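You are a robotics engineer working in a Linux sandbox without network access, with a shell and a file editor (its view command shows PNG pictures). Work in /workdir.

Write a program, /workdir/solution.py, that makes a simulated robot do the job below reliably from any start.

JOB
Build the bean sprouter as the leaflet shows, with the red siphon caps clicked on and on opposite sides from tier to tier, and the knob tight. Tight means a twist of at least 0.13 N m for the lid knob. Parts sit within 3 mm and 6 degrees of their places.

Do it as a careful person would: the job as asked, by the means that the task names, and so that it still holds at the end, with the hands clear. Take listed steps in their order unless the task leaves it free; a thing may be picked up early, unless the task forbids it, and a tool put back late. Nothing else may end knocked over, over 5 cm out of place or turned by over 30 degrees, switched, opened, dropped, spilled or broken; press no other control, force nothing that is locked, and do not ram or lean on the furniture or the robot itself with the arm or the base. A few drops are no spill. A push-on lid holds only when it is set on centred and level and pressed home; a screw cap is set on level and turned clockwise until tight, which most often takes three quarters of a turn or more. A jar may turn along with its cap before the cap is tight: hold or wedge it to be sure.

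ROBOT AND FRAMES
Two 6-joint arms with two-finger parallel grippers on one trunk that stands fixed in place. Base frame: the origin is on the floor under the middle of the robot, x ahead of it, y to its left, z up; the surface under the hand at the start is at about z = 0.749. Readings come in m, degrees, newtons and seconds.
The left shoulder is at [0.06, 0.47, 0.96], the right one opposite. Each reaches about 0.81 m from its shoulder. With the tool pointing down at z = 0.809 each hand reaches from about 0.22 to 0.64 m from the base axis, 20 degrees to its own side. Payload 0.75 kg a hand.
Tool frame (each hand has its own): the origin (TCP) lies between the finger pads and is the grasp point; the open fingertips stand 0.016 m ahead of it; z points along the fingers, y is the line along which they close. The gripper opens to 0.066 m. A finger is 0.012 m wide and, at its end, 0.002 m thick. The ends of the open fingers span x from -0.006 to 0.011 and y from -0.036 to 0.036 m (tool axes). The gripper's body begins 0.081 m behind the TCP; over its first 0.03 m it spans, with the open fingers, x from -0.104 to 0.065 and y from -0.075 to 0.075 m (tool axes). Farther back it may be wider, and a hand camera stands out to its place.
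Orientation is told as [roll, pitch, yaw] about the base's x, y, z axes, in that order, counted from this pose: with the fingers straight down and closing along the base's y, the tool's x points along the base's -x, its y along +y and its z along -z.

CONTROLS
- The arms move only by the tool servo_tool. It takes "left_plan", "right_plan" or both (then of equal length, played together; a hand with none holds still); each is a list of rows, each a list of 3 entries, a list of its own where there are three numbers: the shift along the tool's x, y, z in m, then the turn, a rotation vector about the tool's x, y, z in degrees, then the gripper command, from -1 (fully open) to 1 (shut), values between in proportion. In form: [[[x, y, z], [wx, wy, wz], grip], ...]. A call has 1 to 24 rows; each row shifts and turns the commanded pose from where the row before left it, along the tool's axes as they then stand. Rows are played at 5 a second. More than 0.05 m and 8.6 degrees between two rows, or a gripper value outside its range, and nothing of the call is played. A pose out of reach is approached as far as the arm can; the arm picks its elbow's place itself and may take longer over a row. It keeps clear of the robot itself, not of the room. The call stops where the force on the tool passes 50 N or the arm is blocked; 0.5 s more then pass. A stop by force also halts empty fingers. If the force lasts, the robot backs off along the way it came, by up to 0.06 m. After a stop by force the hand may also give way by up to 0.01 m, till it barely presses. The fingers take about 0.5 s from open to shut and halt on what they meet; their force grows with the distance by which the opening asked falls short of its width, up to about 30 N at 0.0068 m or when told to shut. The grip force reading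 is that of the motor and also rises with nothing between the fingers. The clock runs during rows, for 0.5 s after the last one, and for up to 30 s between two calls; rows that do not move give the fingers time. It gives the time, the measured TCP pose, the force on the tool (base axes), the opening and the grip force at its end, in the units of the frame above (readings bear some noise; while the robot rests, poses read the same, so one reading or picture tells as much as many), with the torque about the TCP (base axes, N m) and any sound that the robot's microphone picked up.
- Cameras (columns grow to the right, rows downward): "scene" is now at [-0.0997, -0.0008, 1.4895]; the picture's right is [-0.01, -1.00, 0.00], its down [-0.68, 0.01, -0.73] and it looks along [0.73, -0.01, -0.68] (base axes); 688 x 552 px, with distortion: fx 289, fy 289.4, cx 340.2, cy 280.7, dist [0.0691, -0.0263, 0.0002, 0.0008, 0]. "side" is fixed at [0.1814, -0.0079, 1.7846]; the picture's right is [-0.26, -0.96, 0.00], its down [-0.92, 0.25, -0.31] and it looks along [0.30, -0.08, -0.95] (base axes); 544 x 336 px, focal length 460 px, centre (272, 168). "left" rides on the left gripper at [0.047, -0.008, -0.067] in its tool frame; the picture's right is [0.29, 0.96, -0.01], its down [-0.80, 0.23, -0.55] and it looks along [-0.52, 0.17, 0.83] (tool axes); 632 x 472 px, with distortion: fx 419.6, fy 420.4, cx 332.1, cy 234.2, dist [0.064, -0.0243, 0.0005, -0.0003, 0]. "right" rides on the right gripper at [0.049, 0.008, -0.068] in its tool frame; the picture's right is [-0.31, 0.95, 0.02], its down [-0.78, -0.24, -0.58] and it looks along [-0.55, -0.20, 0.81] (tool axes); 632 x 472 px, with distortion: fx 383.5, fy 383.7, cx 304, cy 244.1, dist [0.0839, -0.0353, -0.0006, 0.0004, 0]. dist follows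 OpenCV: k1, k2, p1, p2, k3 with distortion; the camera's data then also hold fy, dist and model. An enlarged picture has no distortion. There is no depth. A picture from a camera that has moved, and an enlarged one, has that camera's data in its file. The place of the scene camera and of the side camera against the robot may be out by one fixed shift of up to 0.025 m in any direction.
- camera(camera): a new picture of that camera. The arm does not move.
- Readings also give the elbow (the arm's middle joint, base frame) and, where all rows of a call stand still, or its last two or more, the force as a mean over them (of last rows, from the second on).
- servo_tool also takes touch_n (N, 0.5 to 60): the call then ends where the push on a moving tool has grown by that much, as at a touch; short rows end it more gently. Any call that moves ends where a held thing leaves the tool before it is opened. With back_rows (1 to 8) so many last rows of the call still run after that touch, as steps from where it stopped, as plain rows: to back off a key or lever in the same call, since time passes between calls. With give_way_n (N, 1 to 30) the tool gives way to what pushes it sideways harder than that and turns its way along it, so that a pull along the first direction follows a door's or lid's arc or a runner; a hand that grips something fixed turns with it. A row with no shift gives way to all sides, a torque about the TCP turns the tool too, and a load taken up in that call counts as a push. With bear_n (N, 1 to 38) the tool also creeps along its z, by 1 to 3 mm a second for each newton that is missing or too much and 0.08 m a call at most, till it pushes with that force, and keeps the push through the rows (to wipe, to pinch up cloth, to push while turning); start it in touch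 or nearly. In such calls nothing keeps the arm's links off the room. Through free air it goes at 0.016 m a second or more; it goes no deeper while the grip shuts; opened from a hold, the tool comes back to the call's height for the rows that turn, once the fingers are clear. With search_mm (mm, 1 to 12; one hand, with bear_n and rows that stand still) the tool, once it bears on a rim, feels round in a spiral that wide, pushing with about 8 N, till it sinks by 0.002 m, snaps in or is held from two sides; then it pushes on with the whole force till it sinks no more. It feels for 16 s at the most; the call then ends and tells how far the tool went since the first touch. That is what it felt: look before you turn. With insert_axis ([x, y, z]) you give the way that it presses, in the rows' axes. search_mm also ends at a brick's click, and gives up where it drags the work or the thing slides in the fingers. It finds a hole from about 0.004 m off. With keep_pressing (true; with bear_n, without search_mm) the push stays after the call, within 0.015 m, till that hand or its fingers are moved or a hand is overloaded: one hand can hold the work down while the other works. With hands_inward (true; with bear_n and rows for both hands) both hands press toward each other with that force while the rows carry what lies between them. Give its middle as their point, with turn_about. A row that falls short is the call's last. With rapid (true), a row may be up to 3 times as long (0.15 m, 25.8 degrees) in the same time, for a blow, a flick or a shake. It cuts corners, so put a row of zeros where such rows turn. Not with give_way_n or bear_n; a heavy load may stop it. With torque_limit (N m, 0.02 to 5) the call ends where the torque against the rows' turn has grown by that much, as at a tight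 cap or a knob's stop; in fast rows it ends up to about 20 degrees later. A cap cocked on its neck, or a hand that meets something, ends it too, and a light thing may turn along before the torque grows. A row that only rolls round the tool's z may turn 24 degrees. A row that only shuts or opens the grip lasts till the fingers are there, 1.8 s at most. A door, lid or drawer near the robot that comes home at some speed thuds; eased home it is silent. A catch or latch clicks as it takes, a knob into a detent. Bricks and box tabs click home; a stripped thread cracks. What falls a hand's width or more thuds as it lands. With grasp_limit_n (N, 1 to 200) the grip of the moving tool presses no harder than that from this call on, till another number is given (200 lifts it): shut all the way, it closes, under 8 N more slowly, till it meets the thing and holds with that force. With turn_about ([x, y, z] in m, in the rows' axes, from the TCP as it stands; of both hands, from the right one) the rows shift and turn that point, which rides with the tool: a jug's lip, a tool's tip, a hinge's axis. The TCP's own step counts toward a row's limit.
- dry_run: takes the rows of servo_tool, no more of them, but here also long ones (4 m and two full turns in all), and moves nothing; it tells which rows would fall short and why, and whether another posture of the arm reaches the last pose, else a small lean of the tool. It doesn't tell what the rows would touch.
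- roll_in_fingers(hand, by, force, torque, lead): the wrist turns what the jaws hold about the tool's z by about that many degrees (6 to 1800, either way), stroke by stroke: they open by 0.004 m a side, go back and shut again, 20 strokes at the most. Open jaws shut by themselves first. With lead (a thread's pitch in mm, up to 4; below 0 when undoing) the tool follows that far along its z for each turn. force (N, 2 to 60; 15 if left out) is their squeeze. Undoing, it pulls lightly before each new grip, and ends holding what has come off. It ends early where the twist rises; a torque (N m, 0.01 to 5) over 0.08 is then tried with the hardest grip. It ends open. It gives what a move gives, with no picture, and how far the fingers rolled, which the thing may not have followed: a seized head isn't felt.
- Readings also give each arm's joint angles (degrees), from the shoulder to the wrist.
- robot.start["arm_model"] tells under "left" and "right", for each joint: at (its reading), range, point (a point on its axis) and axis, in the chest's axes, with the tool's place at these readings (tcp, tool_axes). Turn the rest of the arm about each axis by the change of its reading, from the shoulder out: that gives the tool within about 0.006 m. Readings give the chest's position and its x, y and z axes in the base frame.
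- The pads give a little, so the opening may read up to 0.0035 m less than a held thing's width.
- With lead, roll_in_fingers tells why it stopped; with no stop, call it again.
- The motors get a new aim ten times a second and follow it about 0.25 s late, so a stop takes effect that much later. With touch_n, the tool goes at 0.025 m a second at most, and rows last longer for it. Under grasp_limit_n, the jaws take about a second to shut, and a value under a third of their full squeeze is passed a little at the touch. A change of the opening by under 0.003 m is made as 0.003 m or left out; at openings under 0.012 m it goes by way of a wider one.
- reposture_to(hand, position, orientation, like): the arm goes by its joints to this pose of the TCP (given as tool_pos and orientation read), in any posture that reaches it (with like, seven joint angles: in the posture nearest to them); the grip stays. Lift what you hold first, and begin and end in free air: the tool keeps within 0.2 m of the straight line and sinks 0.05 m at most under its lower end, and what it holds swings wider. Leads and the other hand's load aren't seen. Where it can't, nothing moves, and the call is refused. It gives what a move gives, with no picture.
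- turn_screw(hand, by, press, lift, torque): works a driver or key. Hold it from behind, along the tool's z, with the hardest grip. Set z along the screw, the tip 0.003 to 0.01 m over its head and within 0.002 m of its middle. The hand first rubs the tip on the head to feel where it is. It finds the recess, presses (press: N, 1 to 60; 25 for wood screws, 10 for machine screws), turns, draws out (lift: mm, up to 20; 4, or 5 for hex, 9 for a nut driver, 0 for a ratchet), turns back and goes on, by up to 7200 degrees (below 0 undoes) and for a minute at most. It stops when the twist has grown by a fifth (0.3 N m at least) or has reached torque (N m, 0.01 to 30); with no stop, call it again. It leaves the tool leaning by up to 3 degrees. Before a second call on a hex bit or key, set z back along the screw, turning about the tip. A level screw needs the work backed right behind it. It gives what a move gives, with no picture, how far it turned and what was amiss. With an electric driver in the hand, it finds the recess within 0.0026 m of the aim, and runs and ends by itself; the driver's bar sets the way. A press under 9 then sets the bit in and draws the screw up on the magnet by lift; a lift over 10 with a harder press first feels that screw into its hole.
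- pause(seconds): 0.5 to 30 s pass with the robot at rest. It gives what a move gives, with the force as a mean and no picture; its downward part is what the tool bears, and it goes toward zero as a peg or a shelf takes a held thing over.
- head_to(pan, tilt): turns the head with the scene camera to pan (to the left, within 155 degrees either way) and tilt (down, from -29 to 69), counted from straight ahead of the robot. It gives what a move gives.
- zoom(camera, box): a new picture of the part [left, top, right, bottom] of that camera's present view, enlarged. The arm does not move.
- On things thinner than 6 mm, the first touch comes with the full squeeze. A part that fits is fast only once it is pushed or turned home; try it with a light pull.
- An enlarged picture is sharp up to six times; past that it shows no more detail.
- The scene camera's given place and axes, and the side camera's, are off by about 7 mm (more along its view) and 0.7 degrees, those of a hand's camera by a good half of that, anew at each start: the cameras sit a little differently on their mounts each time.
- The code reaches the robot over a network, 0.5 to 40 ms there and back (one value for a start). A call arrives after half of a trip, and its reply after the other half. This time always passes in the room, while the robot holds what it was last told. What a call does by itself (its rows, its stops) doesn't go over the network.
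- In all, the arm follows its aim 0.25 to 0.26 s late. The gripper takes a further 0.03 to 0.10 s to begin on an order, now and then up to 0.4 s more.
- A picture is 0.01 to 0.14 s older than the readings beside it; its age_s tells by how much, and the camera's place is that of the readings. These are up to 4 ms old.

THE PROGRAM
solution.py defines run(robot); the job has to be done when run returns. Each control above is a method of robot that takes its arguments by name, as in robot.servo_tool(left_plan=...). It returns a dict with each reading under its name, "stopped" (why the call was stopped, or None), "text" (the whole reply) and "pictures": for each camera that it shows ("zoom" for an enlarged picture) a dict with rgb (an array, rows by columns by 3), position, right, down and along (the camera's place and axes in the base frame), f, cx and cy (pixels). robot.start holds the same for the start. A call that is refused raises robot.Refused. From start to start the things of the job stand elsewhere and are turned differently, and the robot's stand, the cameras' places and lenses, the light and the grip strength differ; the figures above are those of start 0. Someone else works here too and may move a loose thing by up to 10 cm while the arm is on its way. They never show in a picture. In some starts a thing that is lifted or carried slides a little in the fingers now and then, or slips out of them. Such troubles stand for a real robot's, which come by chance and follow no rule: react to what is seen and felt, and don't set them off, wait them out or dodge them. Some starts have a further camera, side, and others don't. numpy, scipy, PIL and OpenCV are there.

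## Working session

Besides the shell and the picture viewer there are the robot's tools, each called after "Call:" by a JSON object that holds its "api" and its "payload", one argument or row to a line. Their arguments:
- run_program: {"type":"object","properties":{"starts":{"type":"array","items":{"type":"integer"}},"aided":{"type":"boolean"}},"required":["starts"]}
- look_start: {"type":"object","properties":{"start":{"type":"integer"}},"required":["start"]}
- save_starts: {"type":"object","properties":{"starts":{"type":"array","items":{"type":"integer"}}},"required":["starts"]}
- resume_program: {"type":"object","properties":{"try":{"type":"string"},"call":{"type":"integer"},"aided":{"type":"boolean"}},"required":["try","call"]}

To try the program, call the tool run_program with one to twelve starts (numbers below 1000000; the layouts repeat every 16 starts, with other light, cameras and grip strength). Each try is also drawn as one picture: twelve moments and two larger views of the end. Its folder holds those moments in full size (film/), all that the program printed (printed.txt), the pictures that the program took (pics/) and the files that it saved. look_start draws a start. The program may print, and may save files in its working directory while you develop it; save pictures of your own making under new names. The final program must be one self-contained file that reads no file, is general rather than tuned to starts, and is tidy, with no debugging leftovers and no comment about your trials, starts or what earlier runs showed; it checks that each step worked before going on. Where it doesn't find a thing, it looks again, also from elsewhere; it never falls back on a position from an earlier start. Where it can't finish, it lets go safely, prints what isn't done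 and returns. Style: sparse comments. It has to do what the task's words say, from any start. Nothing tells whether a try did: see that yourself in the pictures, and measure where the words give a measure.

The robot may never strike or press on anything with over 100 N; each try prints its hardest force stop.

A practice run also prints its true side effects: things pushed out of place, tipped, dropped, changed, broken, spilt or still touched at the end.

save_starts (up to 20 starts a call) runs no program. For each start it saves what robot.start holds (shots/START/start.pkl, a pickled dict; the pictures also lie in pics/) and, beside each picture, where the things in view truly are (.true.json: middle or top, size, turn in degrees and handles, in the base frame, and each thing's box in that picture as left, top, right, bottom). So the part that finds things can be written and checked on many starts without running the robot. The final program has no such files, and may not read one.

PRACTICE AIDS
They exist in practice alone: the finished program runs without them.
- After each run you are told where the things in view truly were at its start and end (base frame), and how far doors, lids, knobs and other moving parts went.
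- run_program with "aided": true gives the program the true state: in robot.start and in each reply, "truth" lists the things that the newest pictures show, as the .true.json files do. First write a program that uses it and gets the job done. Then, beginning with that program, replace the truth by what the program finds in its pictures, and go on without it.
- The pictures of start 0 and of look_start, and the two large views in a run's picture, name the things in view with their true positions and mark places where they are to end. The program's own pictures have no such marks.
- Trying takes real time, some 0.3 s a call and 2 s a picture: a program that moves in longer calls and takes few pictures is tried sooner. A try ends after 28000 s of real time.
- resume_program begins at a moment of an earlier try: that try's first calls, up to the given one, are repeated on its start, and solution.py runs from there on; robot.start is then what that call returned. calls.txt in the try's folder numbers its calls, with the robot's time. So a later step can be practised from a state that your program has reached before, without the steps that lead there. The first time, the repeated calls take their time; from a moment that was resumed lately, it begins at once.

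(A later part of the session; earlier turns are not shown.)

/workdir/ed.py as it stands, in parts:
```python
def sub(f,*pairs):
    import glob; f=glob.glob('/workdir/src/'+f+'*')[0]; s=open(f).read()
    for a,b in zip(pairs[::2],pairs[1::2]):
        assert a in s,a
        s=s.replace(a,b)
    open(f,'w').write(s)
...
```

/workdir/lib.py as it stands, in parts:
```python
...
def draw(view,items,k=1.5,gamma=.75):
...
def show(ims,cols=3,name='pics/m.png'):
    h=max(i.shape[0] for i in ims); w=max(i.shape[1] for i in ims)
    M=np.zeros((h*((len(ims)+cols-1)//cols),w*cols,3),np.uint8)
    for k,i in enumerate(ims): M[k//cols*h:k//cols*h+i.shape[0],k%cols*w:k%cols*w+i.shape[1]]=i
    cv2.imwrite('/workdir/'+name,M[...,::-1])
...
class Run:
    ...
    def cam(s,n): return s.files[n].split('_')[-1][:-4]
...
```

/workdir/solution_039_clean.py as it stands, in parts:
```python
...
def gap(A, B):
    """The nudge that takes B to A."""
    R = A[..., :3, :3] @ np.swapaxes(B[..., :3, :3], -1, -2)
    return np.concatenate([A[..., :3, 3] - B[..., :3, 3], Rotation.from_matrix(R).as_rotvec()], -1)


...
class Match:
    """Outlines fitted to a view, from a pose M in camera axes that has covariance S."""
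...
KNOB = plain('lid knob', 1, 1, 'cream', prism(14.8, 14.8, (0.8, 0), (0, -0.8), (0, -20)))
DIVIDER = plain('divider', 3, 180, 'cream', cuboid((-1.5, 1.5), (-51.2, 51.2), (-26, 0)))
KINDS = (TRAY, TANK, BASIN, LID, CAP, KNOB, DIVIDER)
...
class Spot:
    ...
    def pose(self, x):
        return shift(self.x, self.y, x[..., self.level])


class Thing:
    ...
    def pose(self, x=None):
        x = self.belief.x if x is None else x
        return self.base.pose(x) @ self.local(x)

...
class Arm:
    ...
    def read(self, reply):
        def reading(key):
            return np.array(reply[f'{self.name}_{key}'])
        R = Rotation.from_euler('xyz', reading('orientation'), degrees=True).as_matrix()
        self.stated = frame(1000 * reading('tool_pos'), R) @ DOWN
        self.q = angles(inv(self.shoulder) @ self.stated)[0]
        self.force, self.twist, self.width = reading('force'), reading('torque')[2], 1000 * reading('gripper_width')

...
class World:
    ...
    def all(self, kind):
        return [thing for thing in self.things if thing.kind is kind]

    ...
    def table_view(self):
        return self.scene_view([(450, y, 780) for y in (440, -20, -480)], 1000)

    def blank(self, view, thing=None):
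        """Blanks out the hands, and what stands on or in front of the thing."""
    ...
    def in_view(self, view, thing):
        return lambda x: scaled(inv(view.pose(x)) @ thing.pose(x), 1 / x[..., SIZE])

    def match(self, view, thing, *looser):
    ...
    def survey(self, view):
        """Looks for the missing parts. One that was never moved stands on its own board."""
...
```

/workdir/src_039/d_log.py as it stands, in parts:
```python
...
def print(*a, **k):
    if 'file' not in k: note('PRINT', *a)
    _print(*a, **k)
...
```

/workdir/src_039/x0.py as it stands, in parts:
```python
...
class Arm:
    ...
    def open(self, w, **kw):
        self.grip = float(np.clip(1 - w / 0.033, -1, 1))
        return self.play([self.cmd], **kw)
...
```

```bash
cd /workdir && cat src/s2*.py src/s3*.py
```

```text
# ---------------------------------------------------------------- outlines in pictures

def contour(half, radius, per_side, per_corner):
    """Points and outward normals round a square with rounded corners."""
    core = half - radius
    along = (np.arange(per_side) + 0.5) / max(per_side, 1) * 2 - 1
    centres = core * np.r_[1 + 1j * along, np.full(per_corner, 1 + 1j)]
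    outward = np.r_[np.ones(per_side), 1j ** ((np.arange(per_corner) + 0.5) / per_corner)]
    centres, outward = [np.outer(1j ** np.arange(4), z).ravel() for z in (centres, outward)]
    return [vector(z.real, z.imag, 0) for z in (centres + radius * outward, outward)]


def prism(half, radius, *section):
    points, normals = contour(half, radius, 0, 8)
    return np.concatenate([points - inset * normals + z * UP for inset, z in section])


def cuboid(x, y, z):
    return np.array(list(itertools.product(x, y, z)), float)


class Ring:
    """A thin rim. Its outline is a set of points with the outward direction at each."""

    def __init__(self, tint, half, radius, *section):
        points, normals = contour(half, radius, 16, 2)
        self.tint, self.tangent = tint, np.cross(UP, normals)
        self.points = np.stack([points - inset * normals + z * UP for inset, z in section], 1)

    def outline(self, eye):
        side = unit(np.cross(self.points.mean(1) - eye, self.tangent))
        offset = np.einsum('nkc,nc->nk', self.points, side)
        i = np.arange(len(offset))
        return np.r_[self.points[i, offset.argmax(1)], self.points[i, offset.argmin(1)]], np.r_[side, -side]


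class Solid:
    """A convex body."""

    def __init__(self, tint, points, count=100):
        self.tint, self.points, self.count = tint, points, count

    def outline(self, eye):
        middle = self.points.mean(0)
        axes = np.linalg.svd([middle - eye])[2]
        rays = (self.points - eye) @ axes.T
        flat = rays[:, 1:] / np.maximum(np.abs(rays[:, :1]), 1)
        a = cv2.convexHull(np.float32(1000 * flat), returnPoints=False)[:, 0]
        b = np.roll(a, -1)
        run = np.r_[0, np.cumsum(norm(flat[b] - flat[a], axis=1))]
        at = (np.arange(self.count) + 0.5) / self.count * run[-1]
        i = np.searchsorted(run, at) - 1
        edge = (self.points[b] - self.points[a])[i]
        points = self.points[a[i]] + edge * ((at - run[i]) / np.diff(run)[i])[:, None]
        side = unit(np.cross(points - eye, edge))
        return points, side * np.sign(np.sum(side * (points - middle), 1, keepdims=True))


TINTS = {
    'cream': lambda r, g, b: 30 + 0.22 * b + 4 * cv2.GaussianBlur(np.minimum(r, g) - b - np.abs(r - g) / 2, (0, 0), 1),
    'green': lambda r, g, b: g - np.maximum(r, b),
    'blue': lambda r, g, b: b - (r + g) / 2,
    'red': lambda r, g, b: r - g + 0.4 * (b - g),
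    'white': lambda r, g, b: np.minimum(np.minimum(r, g), b),
}
DIRECTIONS = 12


def grey_gain(picture):
    pixels = picture['rgb'][::4, ::4].reshape(-1, 3) + 1.0
    pixels = pixels[(pixels.min(1) > 50) & (pixels.min(1) > 0.6 * pixels.max(1))]
    return np.float32(1 / np.median(pixels / pixels.mean(1, keepdims=True), axis=0))


def direction_bin(x, y):
    return np.round(np.arctan2(y, x) * DIRECTIONS / (2 * np.pi)).astype(int) % DIRECTIONS


class View:
    """An undistorted, colour-balanced picture; `clear` marks the pixels that nothing hides."""

    def __init__(self, picture, gain):
        rgb = np.ascontiguousarray(picture['rgb'])
        self.size = rgb.shape[1::-1]
        self.f = np.array([picture['f'], picture.get('fy', picture['f'])])
        self.c = np.array([picture['cx'], picture['cy']]) - 0.5
        self.K = np.array([[self.f[0], 0, self.c[0]], [0, self.f[1], self.c[1]], [0, 0, 1]])
        axes = Rotation.from_matrix(np.c_[picture['right'], picture['down'], picture['along']])
        self.stated = frame(1000 * np.array(picture['position']), axes.as_matrix())
        valid = np.ones(rgb.shape[:2], np.uint8)
        if picture.get('dist') is not None:
            maps = cv2.initUndistortRectifyMap(self.K, np.float64(picture['dist']), None, self.K, self.size, cv2.CV_32FC1)
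            rgb = cv2.remap(rgb, *maps, cv2.INTER_LINEAR, borderMode=cv2.BORDER_REPLICATE)
            valid = cv2.remap(valid, *maps, cv2.INTER_NEAREST)
        self.clear = self.valid = cv2.erode(valid, np.ones((7, 7)), borderType=cv2.BORDER_CONSTANT, borderValue=0)
        self.rgb = cv2.GaussianBlur(np.float32(rgb), (0, 0), 0.8) * gain
        self.tints = {name: np.maximum(of(*cv2.split(self.rgb)), 0) for name, of in TINTS.items()}
        self.distance_maps = {}

    def pixel(self, points):
        return points[..., :2] / np.maximum(points[..., 2:], 1) * self.f + self.c

    def index(self, pixels):
        return tuple(np.clip(pixels[..., i] + 0.5, 0, self.size[i] - 1).astype(np.intp) for i in (1, 0))

    def paint(self, mask, points, value, margin=0):
        if points[:, 2].max() > 10:
            hull = cv2.convexHull(np.int32(np.clip(self.pixel(points) + 0.5, -20000, 20000)))
            cv2.fillConvexPoly(mask, hull, value)
            cv2.polylines(mask, [hull], True, value, 1 + 2 * margin)
        return mask

    def hide(self, bodies):
        self.clear = self.valid.copy()
        for points in bodies:
            self.paint(self.clear, points, 0, 3)

    def sample(self, tint, pixels):
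        return cv2.remap(self.tints[tint], np.float32(pixels), None, cv2.INTER_LINEAR, borderMode=cv2.BORDER_REPLICATE)

    def distances(self, tint):
        """Per direction, the distance to the nearest edge where the tint falls off that way."""
        if tint not in self.distance_maps:
            level = cv2.GaussianBlur(self.tints[tint], (0, 0), 0.7)
            scale = -125 / (cv2.dilate(level, np.ones((7, 7))) + 25)
            dx, dy = [np.int16(cv2.Sobel(level, -1, *order) * scale) for order in ((1, 0), (0, 1))]
            edge = cv2.Canny(dx, dy, 30, 55, L2gradient=True) > 0
            bins = np.full(edge.shape, -DIRECTIONS, np.int8)
            bins[edge] = direction_bin(dx[edge], dy[edge])
            maps = []
            for k in range(DIRECTIONS):
                empty = (bins != k) & (bins != (k + 1) % DIRECTIONS) & (bins != (k - 1) % DIRECTIONS)
                maps.append(np.uint8(np.minimum(cv2.distanceTransform(np.uint8(empty), cv2.DIST_L2, 3) + 0.5, 255)))
            self.distance_maps[tint] = np.array(maps)
        return self.distance_maps[tint]

    def trace(self, shape, M):
        points, side = shape.outline(inv(M)[:3, 3])
        return points, unit((side @ M[:3, :3].T)[:, :2])

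    def likeness(self, shapes, M, poses, tolerance):
        """How well the outlines, as they appear at pose M, meet edges at each of the poses."""
        cameras = np.ascontiguousarray(np.moveaxis(self.K @ poses[:, :3], 1, 0), np.float32)
        worth = np.float32(1 / (1 + (np.arange(256) / tolerance) ** 2))
        scores = []
        for shape in shapes:
            points, normals = [a[::2] for a in self.trace(shape, M)]
            u, v, depth = cameras @ np.float32(np.c_[points, np.ones(len(points))].T)
            columns, rows = [np.int32(np.clip(a / np.maximum(depth, 1) + 0.5, 0, n - 1))
                             for a, n in zip((u, v), self.size)]
            at = rows * self.size[0] + columns
            away = self.distances(shape.tint).take(at + direction_bin(*normals.T) * self.clear.size)
            scores.append(np.where(self.clear.take(at), worth.take(away), np.float32(0.35)))
        return np.concatenate(scores, 1).mean(1)

    def edges(self, shapes, M, reach):
        """For the visible outline points: offset to the edge, whether one was found, derivative by pose."""
        found = []
        for shape in shapes:
            points, normals = self.trace(shape, M)
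            points = moved(M, points)
            pixels = self.pixel(points)
            steps = np.arange(-reach - 2, reach + 3)
            line = np.clip(pixels, -99, 9999)[:, None] + steps[:, None] * normals[:, None]
            beside = (normals[:, ::-1] * [-1, 1])[:, None]
            profile = np.mean([self.sample(shape.tint, line + k * beside) for k in (-1.5, 0, 1.5)], 0)
            fall = (profile[:, :-2] - profile[:, 2:]) / (2 * (profile.max(1, keepdims=True) + 25))
            peak = (fall[:, 1:-1] >= fall[:, :-2]) & (fall[:, 1:-1] > np.maximum(fall[:, 2:], 0.025))
            k = np.argmax(peak * fall[:, 1:-1] * np.exp(-(steps[2:-2] / reach) ** 2), 1)
            a, b, c = [fall[np.arange(len(k)), k + j] for j in range(3)]
            offset = steps[2:-2][k] + np.clip(0.5 * (a - c) / np.minimum(a - 2 * b + c, -1e-6), -1, 1)
            push = np.c_[normals * self.f, -np.sum(normals * (pixels - self.c), 1)] / np.maximum(points[:, 2:], 1)
            J = np.c_[push, np.cross(points - M[:3, 3], push)]
            found.append(np.c_[offset, peak.any(1), J, self.clear[self.index(pixels)] * (points[:, 2] > 15)])
        found = np.concatenate(found)
        shown = found[found[:, -1] > 0]
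        return shown[:, 0], shown[:, 1] > 0, shown[:, 2:8], len(shown) / len(found)


class Match:
    """Outlines fitted to a view, from a pose M in camera axes that has covariance S."""

    def __init__(self, view, shapes, M, S, seed=0):
        self.pose, self.quality, self.surprise = M, 0.0, 0.0
        root = np.linalg.cholesky(S + np.diag(spread(0.01, 0.01, 0.01, 0.01) ** 2))
        _, _, J, self.shown = view.edges(shapes, M, 2)
        if len(J) < 8:
            return
        blur = np.sqrt(np.mean(np.sum((J @ root) ** 2, 1)))
        pool, width, random = np.zeros((1, 6)), 1.4, np.random.default_rng(seed)
        while width * blur > 0.8:
            trials = np.r_[pool, pool[random.integers(len(pool), size=1500)] + width * random.normal(size=(1500, 6))]
            score = view.likeness(shapes, nudge(M, root @ pool[0]), nudge(M, trials @ root.T), 1 + 0.2 * width * blur)
            pool = trials[np.argsort(0.003 * np.sum(trials ** 2, 1) - score)[:25]]
            width *= 0.6
        z = pool[0]
        grain = max(1, 0.3 * np.median(norm(J[:, :3], axis=1)))
        for reach in np.int32(grain * np.array([5, 4, 3, 3, 2, 2]) + 0.5):
            offset, found, J, _ = view.edges(shapes, nudge(M, root @ z), reach)
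            weight = found / (1 + (offset / (0.4 * reach)) ** 2) ** 2
            A = J @ root
            z = z + np.linalg.solve(A.T * weight @ A + np.eye(6), A.T * weight @ offset - z)
        self.pose, self.surprise = nudge(M, root @ z), norm(z)
        offset, found, J, self.shown = view.edges(shapes, self.pose, reach)
        good = found & (np.abs(offset) < 1.2 * grain)
        self.offset, self.J = offset[good], J[good]
        self.quality = good.mean() if good.sum() >= 8 else 0.0

    def residual(self, pose_of, slack):
        """The match as a measurement; `slack` spans pose errors that the filter does not model."""
        swell = np.hypot(0.4, 0.1 * norm(self.J[:, :3], axis=1, keepdims=True))
        common = np.c_[swell, self.J @ slack]
        whiten = inv(np.linalg.cholesky(np.eye(len(common)) + common @ common.T))
        Q, R = np.linalg.qr(whiten @ self.J)
        rest = Q.T @ whiten @ self.offset
        return lambda x: gap(pose_of(x), self.pose) @ R.T - rest


def mosaic(tiles):
    """One picture from enlarged pictures that lie side by side."""
    f = tiles[0]['f']
    spans = np.array([[np.array([0, 0]) - (t['cx'], t['cy']), np.array(t['rgb'].shape[1::-1]) - (t['cx'], t['cy'])]
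                      for t in tiles]) * np.array([f / t['f'] for t in tiles])[:, None, None]
    corner = np.array([spans[:, 0, 0].min(), spans[:, 0, 1].max()])
    width, height = np.int32([spans[:, 1, 0].max(), spans[:, 1, 1].min()] - corner)
    rgb = np.zeros((height, width, 3), np.uint8)
    for tile, span in zip(tiles, spans):
        k = f / tile['f']
        warp = np.c_[k * np.eye(2), span[0] - corner + (k - 1) / 2]
        cv2.warpAffine(np.ascontiguousarray(tile['rgb']), warp, (width, height), rgb, borderMode=cv2.BORDER_TRANSPARENT)
    return dict(tiles[0], rgb=rgb, cx=-corner[0], cy=-corner[1])


# ---------------------------------------------------------------- the parts, at nominal size

class Kind:
    """A sort of part. Its origin is the middle of its top (of the plate, for the lid)."""

    def __init__(self, name, count, period, body, *shapes):
        self.name, self.count, self.period, self.body, self.shapes = name, count, period * DEG, body, shapes
        self.half, self.height = body.max(0)[:2], -body[:, 2].min()
        self.big = self.half.min() > 50
        self.level = TABLE if name == 'basin' else TRAY_BOARD if self.big else FITTINGS_BOARD


def plain(name, count, period, tint, body):
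    return Kind(name, count, period, body, Solid(tint, body))


def vessel(depth):
    return prism(55, 8, (0, 0), (0, -depth), (3.8, -depth - 6))


TIER = 36
SLOT = -11
SPOUT = np.array([28.0, 0.0, -23.0])
STUD = prism(4, 4, (0, 11), (0, 20), (1, 21))
BASIN = plain('basin', 1, 90, 'green', vessel(42))
TANK = Kind('water tank', 1, 90, vessel(TIER), Solid('blue', prism(55, 8, (0, 0), (0, -35.6))))
TRAY = Kind('seed tray', 3, 90, vessel(TIER), Ring('green', 55, 8, (0, 0), (3, 0), (0, -3), (3, -3)))
LID = Kind('lid', 1, 90, vessel(4), Solid('green', prism(54.8, 7.6, (0, 0), (0, -2.8))), Solid('cream', STUD, 30))
CAP = plain('siphon cap', 4, 1, 'red', prism(9, 9, (1.6, 0), (0, -1.6), (0.2, -20)))
KNOB = plain('lid knob', 1, 1, 'cream', prism(14.8, 14.8, (0.8, 0), (0, -0.8), (0, -20)))
DIVIDER = plain('divider', 3, 180, 'cream', cuboid((-1.5, 1.5), (-51.2, 51.2), (-26, 0)))
KINDS = (TRAY, TANK, BASIN, LID, CAP, KNOB, DIVIDER)


class Trouble(Exception):
    pass


class Spot:
    """A place on a level surface, whose height is entry `level` of the filter."""

    def __init__(self, level, x, y):
        self.level, self.x, self.y = level, x, y

    def pose(self, x):
        return shift(self.x, self.y, x[..., self.level])


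class Thing:
    """A part, at `rest` on its `base`: a spot, another part or a hand."""

    def __init__(self, belief, kind):
        self.belief, self.kind = belief, kind
        self.block = belief.add(np.ones(6))
        self.base = self.rest = self.pivot = self.lost_at = None
        self.votes, self.misses = np.zeros(4), 0

    def put(self, base, rest, sigma, pivot=None):
        self.base, self.rest, self.pivot = base, rest, rest if pivot is None else pivot
        self.belief.reset(self.block, sigma)

    def loosen(self, sigma):
        self.belief.loosen(self.block, sigma)

    def local(self, x=None):
        x = self.belief.x if x is None else x
        return scaled(nudge(self.pivot, x[..., self.block]) @ inv(self.pivot) @ self.rest, x[..., SIZE])

    def pose(self, x=None):
        x = self.belief.x if x is None else x
        return self.base.pose(x) @ self.local(x)

    def root(self):
        return self.base.root() if isinstance(self.base, Thing) else self

    def rests_on(self, other):
        return self is other or isinstance(self.base, Thing) and self.base.rests_on(other)

    def key(self):
        """The turn that brings x to the spout's side."""
        return turn(z=QUARTER * self.votes.argmax())

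    def least_quality(self):
        """How much of its outline has to show. A divider's foot fades into the floor of a tray."""
        return 0.4 if self.kind is DIVIDER and isinstance(self.base, Thing) else 0.55

    def hull(self):
        return moved(self.pose(), self.kind.body * self.belief.x[SIZE])
```

```bash
cd /workdir && cat > t4.py <<'EOF'
# t4.py RUN... : replays the first table survey of any run from its pictures
exec(open('lib.py').read())
def load(f): return dict(json.load(open(f[:-3]+'json')),rgb=cv2.imread(f)[...,::-1])
class Pics:
    def __init__(s,d):
        s.fs=sorted([f for f in glob.glob(d+'/pics/*.png') if '/000_' not in f],key=lambda f:int(f.split('/')[-1].split('_')[0]))[:4]; s.i=0
        s.start=pickle.load(open('/workdir/shots/0/start.pkl','rb'))
        s.start['pictures']={c:load(f'{d}/pics/000_{c}.png') for c in('left','right','scene')}
        for h,y in(('left',.52),('right',-.52)): s.start[h+'_tool_pos']=[.27,y,1.05]
    def head_to(s,**k): pass
    def camera(s,camera): return {'pictures':{'scene':load(s.fs[0])}}
    def zoom(s,**k): s.i+=1; return {'pictures':{'zoom':load(s.fs[s.i])}}
def go(d,pic=False):
    w=World(Pics(d)); v=w.table_view(); w.survey(v)
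    D=w.all(DIVIDER)+w.all(KNOB); P=np.array([t.pose()[:2,3] for t in D]); nn=np.sort(norm(P[:,None]-P,axis=2),1)[:,1]
    s=f"{d} miss {[t.kind.name for t in w.missing]} nn {nn.round()} q {np.array([w.match(v,t).quality for t in D])} minq others {min(w.match(v,t).quality for t in w.things if t.kind is not DIVIDER):.2f}"
    if pic:
        w.blank(v); return s+str(P.round().tolist()),draw(v,[(t.kind.shapes,w.in_view(v,t)(w.belief.x)) for t in w.things],1)
    return s
if __name__=='__main__':
    if sys.argv[1]=='all':
        from multiprocessing import Pool
        ds={d.split('start')[1]:d for d in sorted(glob.glob('runs/0[1-9]*')) if len(glob.glob(d+'/pics/00[1-9]_zoom.png'))==3}
        for s in Pool(os.cpu_count()).imap(go,ds.values()): print(s,flush=True)
    else:
        ims=[]
        for d in sys.argv[1:]:
            s,im=go('runs/'+d,True); print(s); ims.append(im)
        show(ims,1)
EOF
nproc; time python3 t4.py 039_start120
```

```text
2Traceback (most recent call last):
  File "/workdir/t4.py", line 28, in <module>
    s,im=go('runs/'+d,True); print(s); ims.append(im)
         ~~^^^^^^^^^^^^^^^^
  File "/workdir/t4.py", line 15, in go
    D=w.all(DIVIDER)+w.all(KNOB); P=np.array([t.pose()[:2,3] for t in D]); nn=np.sort(norm(P[:,None]-P,axis=2),1)[:,1]
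                                                                                      ~~~~^^^^^^^^^^^^^^^^^^^^
    return sqrt(add.reduce(s, axis=axis, keepdims=keepdims))
                ~~~~~~~~~~^^^^^^^^^^^^^^^^^^^^^^^^^^^^^^^^^
numpy.exceptions.AxisError: axis 2 is out of bounds for array of dimension 2

real	0m5.404s
user	0m5.208s
sys	0m0.132s
```

View /workdir/pics/m.png

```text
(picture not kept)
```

```bash
cd /workdir && sed -i 's/nn=np.sort(norm(P\[:,None\]-P,axis=2),1)\[:,1\]/nn=np.sort(norm(P[:,None]-P,axis=2),1)[:,1] if len(P)>1 else P/' t4.py && time python3 t4.py 039_start120 && time python3 t4.py all > t4.out; grep -c . t4.out; grep -v 'miss \[\]' t4.out; awk '{print}' t4.out | grep -E 'nn \[[^]]*[0-9]{3}\.' 
```

```text
runs/039_start120 miss ['lid knob', 'divider', 'divider', 'divider'] nn [] q [] minq others 0.84[]
Still running in the background as job /tmp/bash_jobs.1000/3b645b629a35 (pid 11447).
real	0m5.452s
user	0m5.330s
sys	0m0.108s
```

View /workdir/pics/m.png

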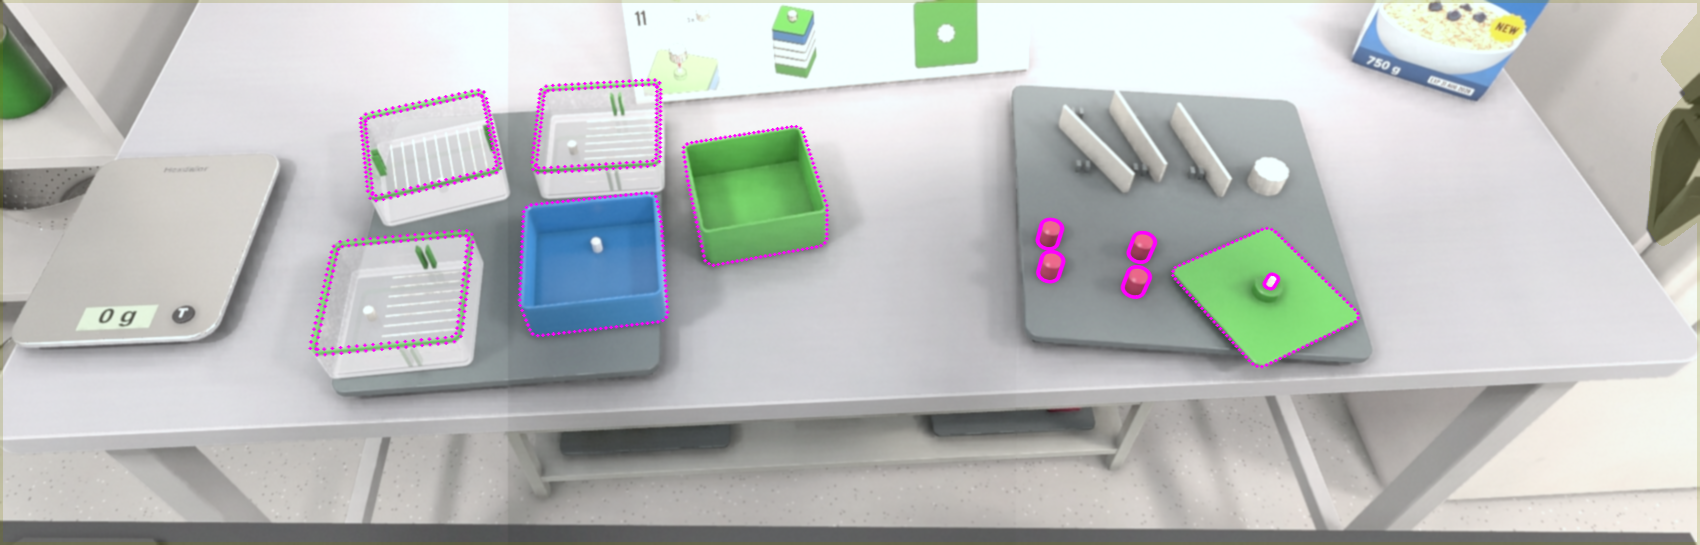

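```bash
cd /workdir && wc -l t4.out; ps aux --sort=-%cpu | head -5 | cut -c1-150; free -m
```

```text
46 t4.out
USER       PID %CPU %MEM    VSZ   RSS TTY      STAT START   TIME COMMAND
root         1  0.4  0.3  67728 15344 ?        S<Ll 06:53   3:39 /process_api --firecracker-init --addr 0.0.0.0:2024 --max-ws-buffer-size 32768 --bloc
               total        used        free      shared  buff/cache   available
Mem:            3983        1998        2048          13         121        1985
Swap:              0           0           0
```

```bash
cd /workdir && kill -- -$(cat /tmp/bash_jobs.1000/3b645b629a35/pid); grep -v 'miss \[\]' t4.out;  grep -E 'nn \[[^]]*[0-9]{3}\.' t4.out; sed -i 's/Pool(os.cpu_count())/Pool(2,maxtasksperchild=1)/' t4.py
cat > t5.py <<'EOF'
__name__='x'; exec(open('t4.py').read())
ims=[]
for d in sys.argv[1:]:
    w=World(Pics('runs/'+d)); v=w.table_view(); print(d,w.gains)
    a=v.rgb[50:400,950:1450]; t=v.tints['cream'][50:400,950:1450]
    ims+=[np.uint8(np.clip(a,0,255)),np.uint8(np.clip(np.dstack([t]*3)*1.5,0,255))]
    if d=='039_start120':
        for n,(x,y) in dict(div=(1095,150),div2=(1200,150),knob=(1268,168),knobside=(1268,186),board=(1160,210),table=(900,250),table2=(1450,250)).items(): print(n,v.rgb[y-1:y+2,x-1:x+2].mean((0,1)),v.tints['cream'][y,x])
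show(ims,4)
EOF
python3 t5.py 039_start120 039_start121 039_start122 039_start126
```

```text
runs/025_start71 miss ['lid knob'] nn [53. 49. 49.] q [0.86 0.77 0.87] minq others 0.96
runs/013_start35 miss [] nn [ 36.  45.  36. 101.] q [0.95 0.93 0.98 1.  ] minq others 0.92
runs/025_start67 miss [] nn [ 35.  45.  35. 100.] q [0.97 0.97 0.98 1.  ] minq others 0.87
039_start120 {'left': array([1.01, 0.99, 1.  ], dtype=float32), 'right': array([1.  , 0.99, 1.01], dtype=float32), 'scene': array([0.95, 1.02, 1.03], dtype=float32)}
div [178.69 176.72 168.92] 94.43187
div2 [174.23 170.87 161.54] 95.734474
knob [241.28 260.07 261.23] 0.0
knobside [192.3  189.2  180.08] 99.38167
board [121.56 129.65 132.14] 0.48239517
table [186.7  186.27 190.38] 54.417534
table2 [208.44 206.62 210.68] 56.55474
039_start121 {'left': array([1.1 , 1.  , 0.91], dtype=float32), 'right': array([1.03, 1.02, 0.95], dtype=float32), 'scene': array([1.05, 0.99, 0.97], dtype=float32)}
039_start122 {'left': array([1.11, 0.96, 0.93], dtype=float32), 'right': array([1.04, 1.01, 0.95], dtype=float32), 'scene': array([1.08, 0.99, 0.94], dtype=float32)}
039_start126 {'left': array([1.11, 0.98, 0.92], dtype=float32), 'right': array([0.99, 1.02, 0.99], dtype=float32), 'scene': array([1.01, 1.03, 0.96], dtype=float32)}
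```

View /workdir/pics/m.png

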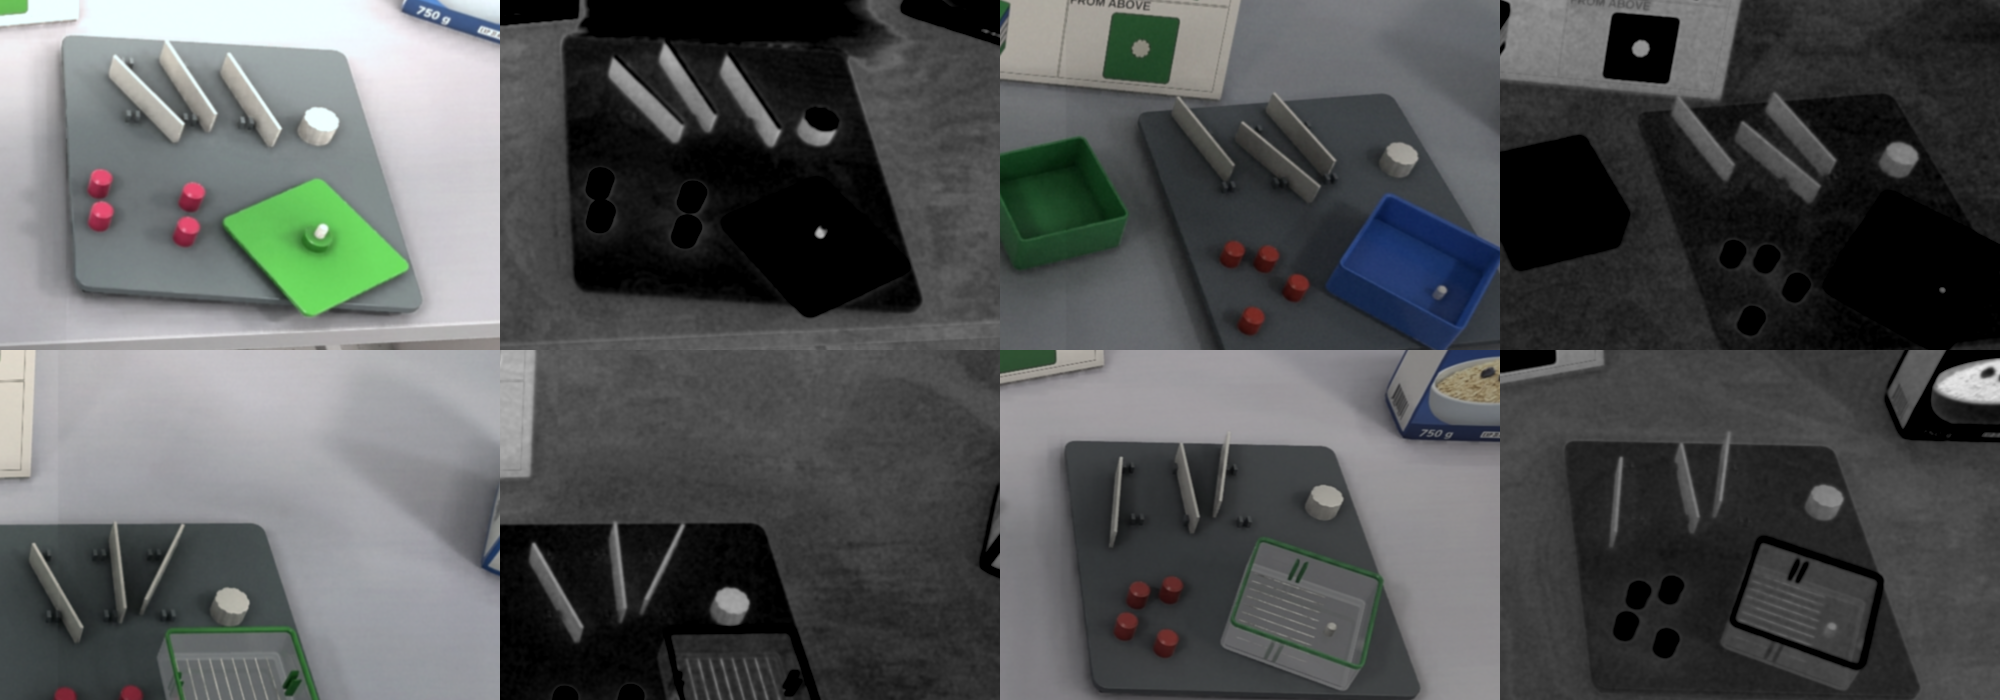

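```bash
cd /workdir && cat > t6.py <<'EOF'
exec(open('lib.py').read())
ds={d.split('start')[1]:d for d in sorted(glob.glob('runs/0[1-9]*')) if len(glob.glob(d+'/pics/*.png'))>100}
R={c:[] for c in('left','right','zoom')}
for st,d in ds.items():
    for c in R:
        fs=sorted(glob.glob(f'{d}/pics/*_{c}.png'))[::4]; v=[]
        for f in fs:
            a=cv2.imread(f)[::3,::3]; pale=a.min(2)>.7*a.max(2)
            v.append([((a.max(2)>=250)&pale).mean()*100,np.percentile(a.max(2),99.5),np.percentile(a.max(2),75)])
        v=np.array(v); R[c].append((np.median(v[:,1]),np.median(v[:,0]),v[:,0].max(),np.median(v[:,2]),d[5:]))
for c,L in R.items():
    L.sort(reverse=True); print(c,len(L),'p99.5 quantiles',np.percentile([l[0] for l in L],[0,5,25,50,75,95,100]))
    for l in L[:5]+L[-2:]: print('  ',np.array(l[:4]),l[4])
EOF
time python3 t6.py
```

```text
left 78 p99.5 quantiles [135.   150.7  173.5  191.   212.   236.37 254.  ]
   [254.     0.78  16.54 150.  ] 039_start127
   [252.     0.7    8.15 172.  ] 029_start88
   [251.5    0.46   5.54 174.  ] 039_start130
   [247.     1.37   6.57 173.5 ] 025_start67
   [234.5    0.01   4.56 139.5 ] 039_start129
   [139.   0.   0.  97.] 025_start64
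   [135.   0.   0.  80.] 029_start97
right 78 p99.5 quantiles [120.5  144.43 171.45 182.75 203.   226.57 253.5 ]
   [253.5    0.98   4.54 131.5 ] 039_start127
   [237.     0.     2.26 176.5 ] 023_start56
   [228.     0.     4.39 126.5 ] 027_start83
   [227.    0.    1.9 114. ] 039_start120
   [226.5    0.     2.87 125.  ] 027_start79
   [139.   0.   0.  89.] 039_start125
   [120.5   0.    0.   77. ] 039_start129
zoom 78 p99.5 quantiles [124.   129.85 147.   160.5  178.62 215.77 255.  ]
   [255.    11.05  18.19 212.  ] 039_start120
   [253.     1.54   5.77 187.  ] 019_start38
   [233.     0.07  11.73 171.  ] 038_start99
   [231.5    0.05   0.8  157.  ] 029_start88
   [213.     0.     0.73 171.  ] 020_start46
   [126.   0.   0.  89.] 013_start33
   [124.   0.   0.  83.] 021_start55
real	0m48.407s
user	0m38.967s
sys	0m1.230s
```

```bash
cd /workdir && cat mk.sh; cat src/d_log.py | head -70; ls runs/*/matches.pkl | tr '\n' ' '; cat ed.py
```

```text
#!/bin/bash
cd /workdir; cat src/s[0-9]_*.py > solution.py; for f in "$@"; do cat src/d_$f.py >> solution.py; done; python3 -c "compile(open('solution.py').read(),'s','exec')"; wc -l solution.py


import pickle, traceback
np.set_printoptions(precision=2, suppress=True, linewidth=200)
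_log = open('log.txt', 'w'); _D = dict(n=0, calls=0, t=0, view=None, items=[], truth={}); _P = []
_NAMES = {'sprouter basin': BASIN, 'seed tray': TRAY, 'seed divider': DIVIDER, 'water tank': TANK, 'sprouter lid': LID, 'siphon cap': CAP, 'lid knob': KNOB}
def note(*a):
    a = [round(float(x), 2) if isinstance(x, (float, np.floating)) else x for x in a]
    print(f"[{_D['calls']} {_D['t']:.0f}s]", *a, file=_log, flush=True)
class _Robot:
    def __init__(s, r): s.r = r; s.start = r.start; s.Refused = r.Refused
    def __getattr__(s, name):
        def call(**k):
            _D['calls'] += 1; r = getattr(s.r, name)(**k); _D['t'] = r.get('t', _D['t'])
            extra = {k: v for k, v in r.items() if not k.startswith(('left', 'right', 'chest', 'head')) and k not in ('text', 't', 'pictures', 'truth', 'taken', 'stops so far') and not k.startswith('stopped ') and v}
            if extra: note('   EXTRA', str(extra)[:300])
            if r.get('pictures'): _D['truth'] = r.get('truth') or []; _D['pic'] = list(r['pictures'].values())[0]
            return r
        return call
def _flush():
    v = _D['view']
    if v is None: return
    im = np.uint8(np.clip((np.clip(v.rgb, 0, 255) / 255) ** .75 * 255, 0, 255))
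    for shapes, M, col, clear in _D['items']:
        for s in shapes:
            for p in v.pixel(moved(M, v.trace(s, M)[0]))[::2]:
                if abs(p).max() < 5000 and clear[v.index(p)]: cv2.circle(im, tuple((p * 16).astype(int).tolist()), 16, col, -1, cv2.LINE_AA, 4)
    cv2.imwrite(f'v{v.n:04d}.jpg', im[..., ::-1], [1, 90]); _D['view'] = None; _D['items'] = []
def _wrap(cls, name):
    def deco(f):
        old = getattr(cls, name); setattr(cls, name, lambda self, *a, **k: f(old, self, *a, **k))
    return deco
def _vs_truth(world, thing):
    b = thing.kind.body; c = moved(thing.pose(), np.array([[0, 0, 5.5 if thing.kind is LID else b[:, 2].min() / 2]]) * world.size)[0]
    ts = [t for t in _D['truth'] if _NAMES.get(t['name']) is thing.kind]
    if not ts: return ''
    t = min(ts, key=lambda t: norm(1000 * np.array(t['centre']) - c))
    yaw = np.arctan2(thing.pose()[1, 0], thing.pose()[0, 0]) / DEG
    return f"true-est {np.round(1000 * np.array(t['centre']) - c, 1)} yaw {(t['yaw'] - yaw + 45) % 90 - 45:.1f} tilt {t['tilt']}/{np.arccos(min(1, thing.pose()[2, 2])) / DEG:.1f} z {t.get('foot_top_z')}"
def _newview(old, self, *a, **k):
    _flush(); v = old(self, *a, **k); v.n = _D['calls']; _D['view'] = v; v.pic = _D['pic']; return v
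_wrap(World, 'hand_view')(_newview); _wrap(World, 'scene_view')(_newview)
@_wrap(World, 'match')
def _(old, self, view, thing, *a, **k):
    M0, S0 = self.belief.predict(self.in_view(view, thing)); m = old(self, view, thing, *a, **k)
    if m.shown > .03 and view.size[0] < 900:
        note(f"   v{view.n} {view.arm.name if view.arm else 'scene'} {thing.kind.name}{' held' if thing.base in self.arms else ''} q{m.quality:.2f} s{m.shown:.2f} z{m.surprise:.1f}", gap(inv(M0) @ m.pose, np.eye(4)) / spread(1, 1, 1, 1), _vs_truth(self, thing))
        _P.append((view.n, thing.kind.name, thing.base in self.arms, M0, S0, m.pose, m.quality, thing.block.start, view.arm and view.arm.name, [a.q for a in self.arms], np.packbits(view.clear)))
    if view is _D['view'] and (m.quality > .75 or view.size[0] < 900): _D['items'].append((thing.kind.shapes, m.pose, (255, 0, 255) if m.quality > .6 else (255, 255, 0), view.clear))
    return m
@_wrap(Arm, 'lower')
def _(old, self, T, *a, **k):
    _D['trace'] = (T, [])
    try: return old(self, T, *a, **k)
    finally: note('   lower', ' '.join(_D.pop('trace')[1]))
@_wrap(Arm, 'settle')
def _(old, self, T, *a, **k):
    _D['trace'] = (T, []); r = old(self, T, *a, **k); tr = _D.pop('trace')[1]
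    if tr: note('   settle', ' '.join(tr))
    return r
@_wrap(Arm, 'read')
def _(old, self, r):
    old(self, r)
    if 'twist' in _D and 'trace' not in _D: _D['twist'].append(f'{self.q[5] / DEG:.0f}/{self.force[2]:.0f}N/{self.twist:.2f}/{self.pose()[2, 3] % 100:.1f}/{self.width:.1f}' + ('o' if self.opening else ''))
    if 'trace' in _D:
        e = gap(self.pose(), _D['trace'][0]); _D['trace'][1].append(f'({e[0]:.1f},{e[1]:.1f},{e[2]:.1f}|{norm(e[3:]) / DEG:.1f}|{self.force[2]:.0f}N{norm(self.force[:2]):.0f})')
@_wrap(Job, 'fetch')
def _(old, self, p):
    t = p.thing
    note('FETCH', t.kind.name, t.pose()[:3, 3], 'size', f'{self.world.size:.4f}', p.arm.name, 'cost', p.cost, p.hold[:3, 3], 'lean', np.arccos(np.clip(-p.hold[2, 2], -1, 1)) / DEG, 'votes', t.votes)
runs/012_start18/matches.pkl runs/013_start18/matches.pkl runs/013_start33/matches.pkl runs/013_start35/matches.pkl runs/013_start36/matches.pkl runs/017_start18/matches.pkl runs/017_start36/matches.pkl runs/017_start37/matches.pkl runs/017_start38/matches.pkl runs/019_start18/matches.pkl runs/019_start36/matches.pkl runs/019_start37/matches.pkl runs/019_start38/matches.pkl runs/020_start40/matches.pkl runs/020_start41/matches.pkl runs/020_start42/matches.pkl runs/020_start43/matches.pkl runs/020_start44/matches.pkl runs/020_start45/matches.pkl runs/020_start46/matches.pkl runs/020_start47/matches.pkl runs/021_start48/matches.pkl runs/021_start49/matches.pkl runs/021_start50/matches.pkl runs/021_start51/matches.pkl runs/021_start52/matches.pkl runs/021_start53/matches.pkl runs/021_start54/matches.pkl runs/021_start55/matches.pkl runs/022_start56/matches.pkl runs/022_start57/matches.pkl runs/022_start58/matches.pkl runs/022_start59/matches.pkl runs/022_start60/matches.pkl runs/022_start61/matches.pkl runs/022_start62/matches.pkl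 runs/022_start63/matches.pkl runs/023_start56/matches.pkl runs/023_start57/matches.pkl runs/023_start61/matches.pkl runs/026_start66/matches.pkl runs/026_start69/matches.pkl runs/026_start73/matches.pkl runs/030_start76/matches.pkl runs/030_start82/matches.pkl runs/030_start85/matches.pkl runs/030_start89/matches.pkl runs/030_start95/matches.pkl runs/031_start76/matches.pkl runs/031_start82/matches.pkl runs/031_start85/matches.pkl runs/031_start89/matches.pkl runs/031_start90/matches.pkl runs/031_start95/matches.pkl runs/037_start53/matches.pkl runs/037_start57/matches.pkl runs/037_start60/matches.pkl runs/037_start89/matches.pkl runs/037_start90/matches.pkl runs/037_start95/matches.pkl runs/038_start65/matches.pkl runs/038_start70/matches.pkl runs/038_start84/matches.pkl runs/038_start89/matches.pkl runs/038_start92/matches.pkl runs/038_start99/matches.pkl def sub(f,*pairs):
    import glob; f=glob.glob('/workdir/src/'+f+'*')[0]; s=open(f).read()
    for a,b in zip(pairs[::2],pairs[1::2]):
        assert a in s,a
        s=s.replace(a,b)
    open(f,'w').write(s)
def between(f,a,b,new):
    import glob; f=glob.glob('/workdir/src/'+f+'*')[0]; s=open(f).read()
    i=s.index(a); j=s.index(b,i+1) if b else len(s); open(f,'w').write(s[:i]+new+s[j:])
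```

```bash
cd /workdir && cat > t7.py <<'EOF'
# t7.py TARGET RUN... : logged matches redone under synthetic over/under-exposure, with the old and the new View
exec(open('lib.py').read())
import collections
NewView=View; g=dict(globals()); exec(open('src_039/'+os.path.basename(glob.glob('src/s2*')[0])).read(),g); OldView=g['View']
K={k.name:k for k in KINDS}; target=float(sys.argv[1])
def one(name):
    R=Run(name); out=[]
    level={c:np.median([np.percentile(cv2.imread(f)[::3,::3].max(2),99.5) for f in sorted(glob.glob(f'{R.dir}/pics/*_{c}.png'))[::4]]) for c in('left','right','zoom')}
    ms={(m[0],m[7]):m for m in R.M if m[6]>.65 and norm(gap(m[3],m[5])[:3])<6}
    byview=collections.defaultdict(list)
    for m in ms.values(): byview[m[0]].append(m)
    for n,L in byview.items():
        c=R.cam(n); pic=R.load(R.files[n])
        for ci,cast in enumerate(np.float32([(1.07,.99,.94),(.92,1,1.08)])):
            p=dict(pic,rgb=np.uint8(np.clip(pic['rgb']*R.gains[c]*cast*target/level[c]+.5,0,255)))
            for vi,V in enumerate((OldView,NewView)):
                v=V(p,1/cast)
                for m in L:
                    v.clear=np.unpackbits(m[10])[:v.valid.size].reshape(v.valid.shape)
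                    r=Match(v,K[m[1]].shapes,m[3],m[4]); d=gap(r.pose,m[5])
                    out.append(((m[1],'held' if m[2] else 'rest','scene' if c=='zoom' else 'hand'),ci,vi,r.quality,m[6],norm(d[:2])))
    return out
from multiprocessing import Pool
out=sum(Pool(2,maxtasksperchild=1).map(one,sys.argv[2:],1),[])
print('kind n q0 | warm old, new | cool old, new: mean q, %<.55, p90 dxy')
for key in sorted({o[0] for o in out}):
    s=''
    for ci in(0,1):
        for vi in(0,1):
            a=np.array([o[3:] for o in out if o[:3]==(key,ci,vi)]); s+=f'{"|" if vi==0 else " "} {a[:,0].mean():.2f} {100*(a[:,0]<.55).mean():3.0f}% {np.percentile(a[:,2],90):.1f} '
    print(f'{" ".join(key):22s}{len(a):4d} {a[:,1].mean():.2f}',s)
EOF
python3 - <<'EOF'
exec(open('ed.py').read())
sub('s2',"self.rgb = cv2.GaussianBlur(np.float32(rgb), (0, 0), 0.8) * gain","self.rgb = cv2.GaussianBlur(np.float32(np.minimum(rgb * gain, 255 * np.min(gain))), (0, 0), 0.8)",
 '"""An undistorted, colour-balanced picture; `clear` marks the pixels that nothing hides."""','"""An undistorted picture, colour-balanced so that glare stays white; `clear` marks what nothing hides."""')
EOF
time timeout 560 python3 t7.py 300 037_start53 037_start60 031_start76 031_start82
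```

```text
kind n q0 | warm old, new | cool old, new: mean q, %<.55, p90 dxy
basin held hand          1 1.00 | 1.00   0% 0.0   1.00   0% 0.0 | 1.00   0% 0.0   1.00   0% 0.0 
basin rest hand         27 0.99 | 0.99   0% 0.1   0.99   0% 0.1 | 0.99   0% 0.0   0.99   0% 0.0 
basin rest scene       198 1.00 | 1.00   0% 0.0   1.00   0% 0.0 | 1.00   0% 0.0   1.00   0% 0.0 
divider held hand       37 0.93 | 0.94   0% 0.3   0.95   0% 0.1 | 0.95   0% 0.1   0.95   0% 0.1 
divider held scene      22 0.83 | 0.53  45% 2.8   0.54  45% 3.0 | 0.50  50% 3.1   0.50  45% 2.7 
divider rest hand       62 0.96 | 0.80  15% 1.8   0.94   2% 0.8 | 0.96   0% 0.4   0.94   2% 0.9 
lid held hand           12 0.98 | 0.96   0% 0.0   0.96   0% 0.0 | 0.96   0% 0.0   0.96   0% 0.0 
lid held scene           8 1.00 | 1.00   0% 0.0   1.00   0% 0.1 | 1.00   0% 0.0   1.00   0% 0.1 
lid rest hand           50 0.98 | 0.96   0% 0.1   0.96   0% 0.1 | 0.97   0% 0.1   0.97   0% 0.1 
lid rest scene          28 1.00 | 0.96   0% 0.0   0.99   0% 0.0 | 1.00   0% 0.0   0.99   0% 0.0 
lid knob held hand       8 0.79 | 0.81   0% 0.2   0.79   0% 0.2 | 0.78   0% 0.3   0.79   0% 0.3 
lid knob held scene      8 0.93 | 0.73  25% 0.7   0.94   0% 0.2 | 0.93   0% 0.2   0.94   0% 0.2 
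lid knob rest hand      37 0.89 | 0.66  32% 0.6   0.88   0% 0.4 | 0.89   0% 0.2   0.89   0% 0.3 
seed tray held hand     46 1.00 | 1.00   0% 0.0   1.00   0% 0.0 | 1.00   0% 0.0   1.00   0% 0.0 
seed tray held scene    36 0.97 | 0.97   0% 0.0   0.97   0% 0.0 | 0.98   0% 0.0   0.97   0% 0.0 
seed tray rest hand    144 0.93 | 0.92   1% 0.1   0.92   1% 0.1 | 0.92   1% 0.1   0.92   1% 0.1 
seed tray rest scene   123 0.96 | 0.94   2% 0.1   0.94   1% 0.1 | 0.95   2% 0.1   0.93   1% 0.1 
siphon cap held hand    49 0.97 | 0.97   0% 0.0   0.97   0% 0.0 | 0.98   0% 0.0   0.98   0% 0.0 
siphon cap rest hand    74 0.99 | 0.99   0% 0.1   0.99   0% 0.1 | 0.99   0% 0.0   0.99   0% 0.1 
water tank held hand     3 1.00 | 1.00   0% 0.1   1.00   0% 0.2 | 1.00   0% 0.2   1.00   0% 0.2 
water tank held scene    8 1.00 | 1.00   0% 0.1   1.00   0% 0.0 | 1.00   0% 0.1   1.00   0% 0.0 
water tank rest hand    35 0.99 | 0.98   0% 0.1   0.98   0% 0.2 | 0.98   0% 0.3   0.98   0% 0.3 
water tank rest scene   25 1.00 | 1.00   0% 0.0   1.00   0% 0.0 | 1.00   0% 0.0   1.00   0% 0.0 
real	1m18.593s
user	2m31.346s
sys	0m2.046s
```

```bash
cd /workdir && for t in 170 95; do timeout 280 python3 t7.py $t 037_start53 037_start60 031_start76 031_start82 | grep -E 'kind|divider|knob|tray'; done; python3 t4.py 039_start120 025_start71 019_start38
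```

```text
kind n q0 | warm old, new | cool old, new: mean q, %<.55, p90 dxy
divider held hand       37 0.93 | 0.93   0% 0.1   0.93   0% 0.1 | 0.93   0% 0.1   0.93   0% 0.1 
divider held scene      22 0.83 | 0.84   0% 1.6   0.84   0% 1.6 | 0.84   0% 1.3   0.84   0% 1.3 
divider rest hand       62 0.96 | 0.96   0% 0.1   0.96   0% 0.1 | 0.96   0% 0.1   0.96   0% 0.1 
lid knob held hand       8 0.79 | 0.78   0% 0.2   0.77   0% 0.2 | 0.78   0% 0.2   0.78   0% 0.2 
lid knob held scene      8 0.93 | 0.93   0% 0.0   0.93   0% 0.0 | 0.94   0% 0.0   0.94   0% 0.0 
lid knob rest hand      37 0.89 | 0.89   0% 0.1   0.89   0% 0.1 | 0.89   0% 0.1   0.89   0% 0.1 
seed tray held hand     46 1.00 | 1.00   0% 0.0   1.00   0% 0.0 | 1.00   0% 0.0   1.00   0% 0.0 
seed tray held scene    36 0.97 | 0.98   0% 0.0   0.98   0% 0.0 | 0.97   0% 0.0   0.97   0% 0.0 
seed tray rest hand    144 0.93 | 0.92   1% 0.1   0.92   1% 0.1 | 0.92   1% 0.1   0.92   1% 0.1 
seed tray rest scene   123 0.96 | 0.94   1% 0.1   0.94   1% 0.1 | 0.94   2% 0.1   0.94   2% 0.1 
kind n q0 | warm old, new | cool old, new: mean q, %<.55, p90 dxy
divider held hand       37 0.93 | 0.86   0% 0.1   0.86   0% 0.1 | 0.88   0% 0.1   0.88   0% 0.1 
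divider held scene      22 0.83 | 0.77  14% 1.6   0.77   9% 1.6 | 0.79   5% 0.8   0.79   5% 0.8 
divider rest hand       62 0.96 | 0.94   0% 0.2   0.94   0% 0.2 | 0.95   0% 0.2   0.95   0% 0.2 
lid knob held hand       8 0.79 | 0.74   0% 0.2   0.74   0% 0.2 | 0.74   0% 0.2   0.74   0% 0.2 
lid knob held scene      8 0.93 | 0.93   0% 0.1   0.93   0% 0.1 | 0.92   0% 0.1   0.92   0% 0.1 
lid knob rest hand      37 0.89 | 0.89   0% 0.4   0.89   0% 0.4 | 0.89   0% 0.4   0.89   0% 0.4 
seed tray held hand     46 1.00 | 0.99   0% 0.0   0.99   0% 0.0 | 0.98   2% 0.0   0.98   2% 0.0 
seed tray held scene    36 0.97 | 0.98   0% 0.0   0.98   0% 0.0 | 0.98   0% 0.0   0.98   0% 0.0 
seed tray rest hand    144 0.93 | 0.92   1% 0.1   0.92   1% 0.1 | 0.92   2% 0.1   0.92   2% 0.1 
seed tray rest scene   123 0.96 | 0.94   2% 0.1   0.94   2% 0.1 | 0.94   2% 0.1   0.94   2% 0.1 
runs/039_start120 miss [] nn [48. 48. 60. 68.] q [0.94 0.96 0.94 1.  ] minq others 0.84[[605.0, -310.0], [586.0, -265.0], [587.0, -368.0], [555.0, -427.0]]
runs/025_start71 miss ['lid knob'] nn [53. 49. 49.] q [0.88 0.78 0.87] minq others 0.96[[497.0, -262.0], [487.0, -364.0], [488.0, -314.0]]
runs/019_start38 miss [] nn [62. 62. 69. 67.] q [0.98 0.98 0.98 1.  ] minq others 0.99[[562.0, -197.0], [560.0, -259.0], [549.0, -129.0], [571.0, -325.0]]
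```

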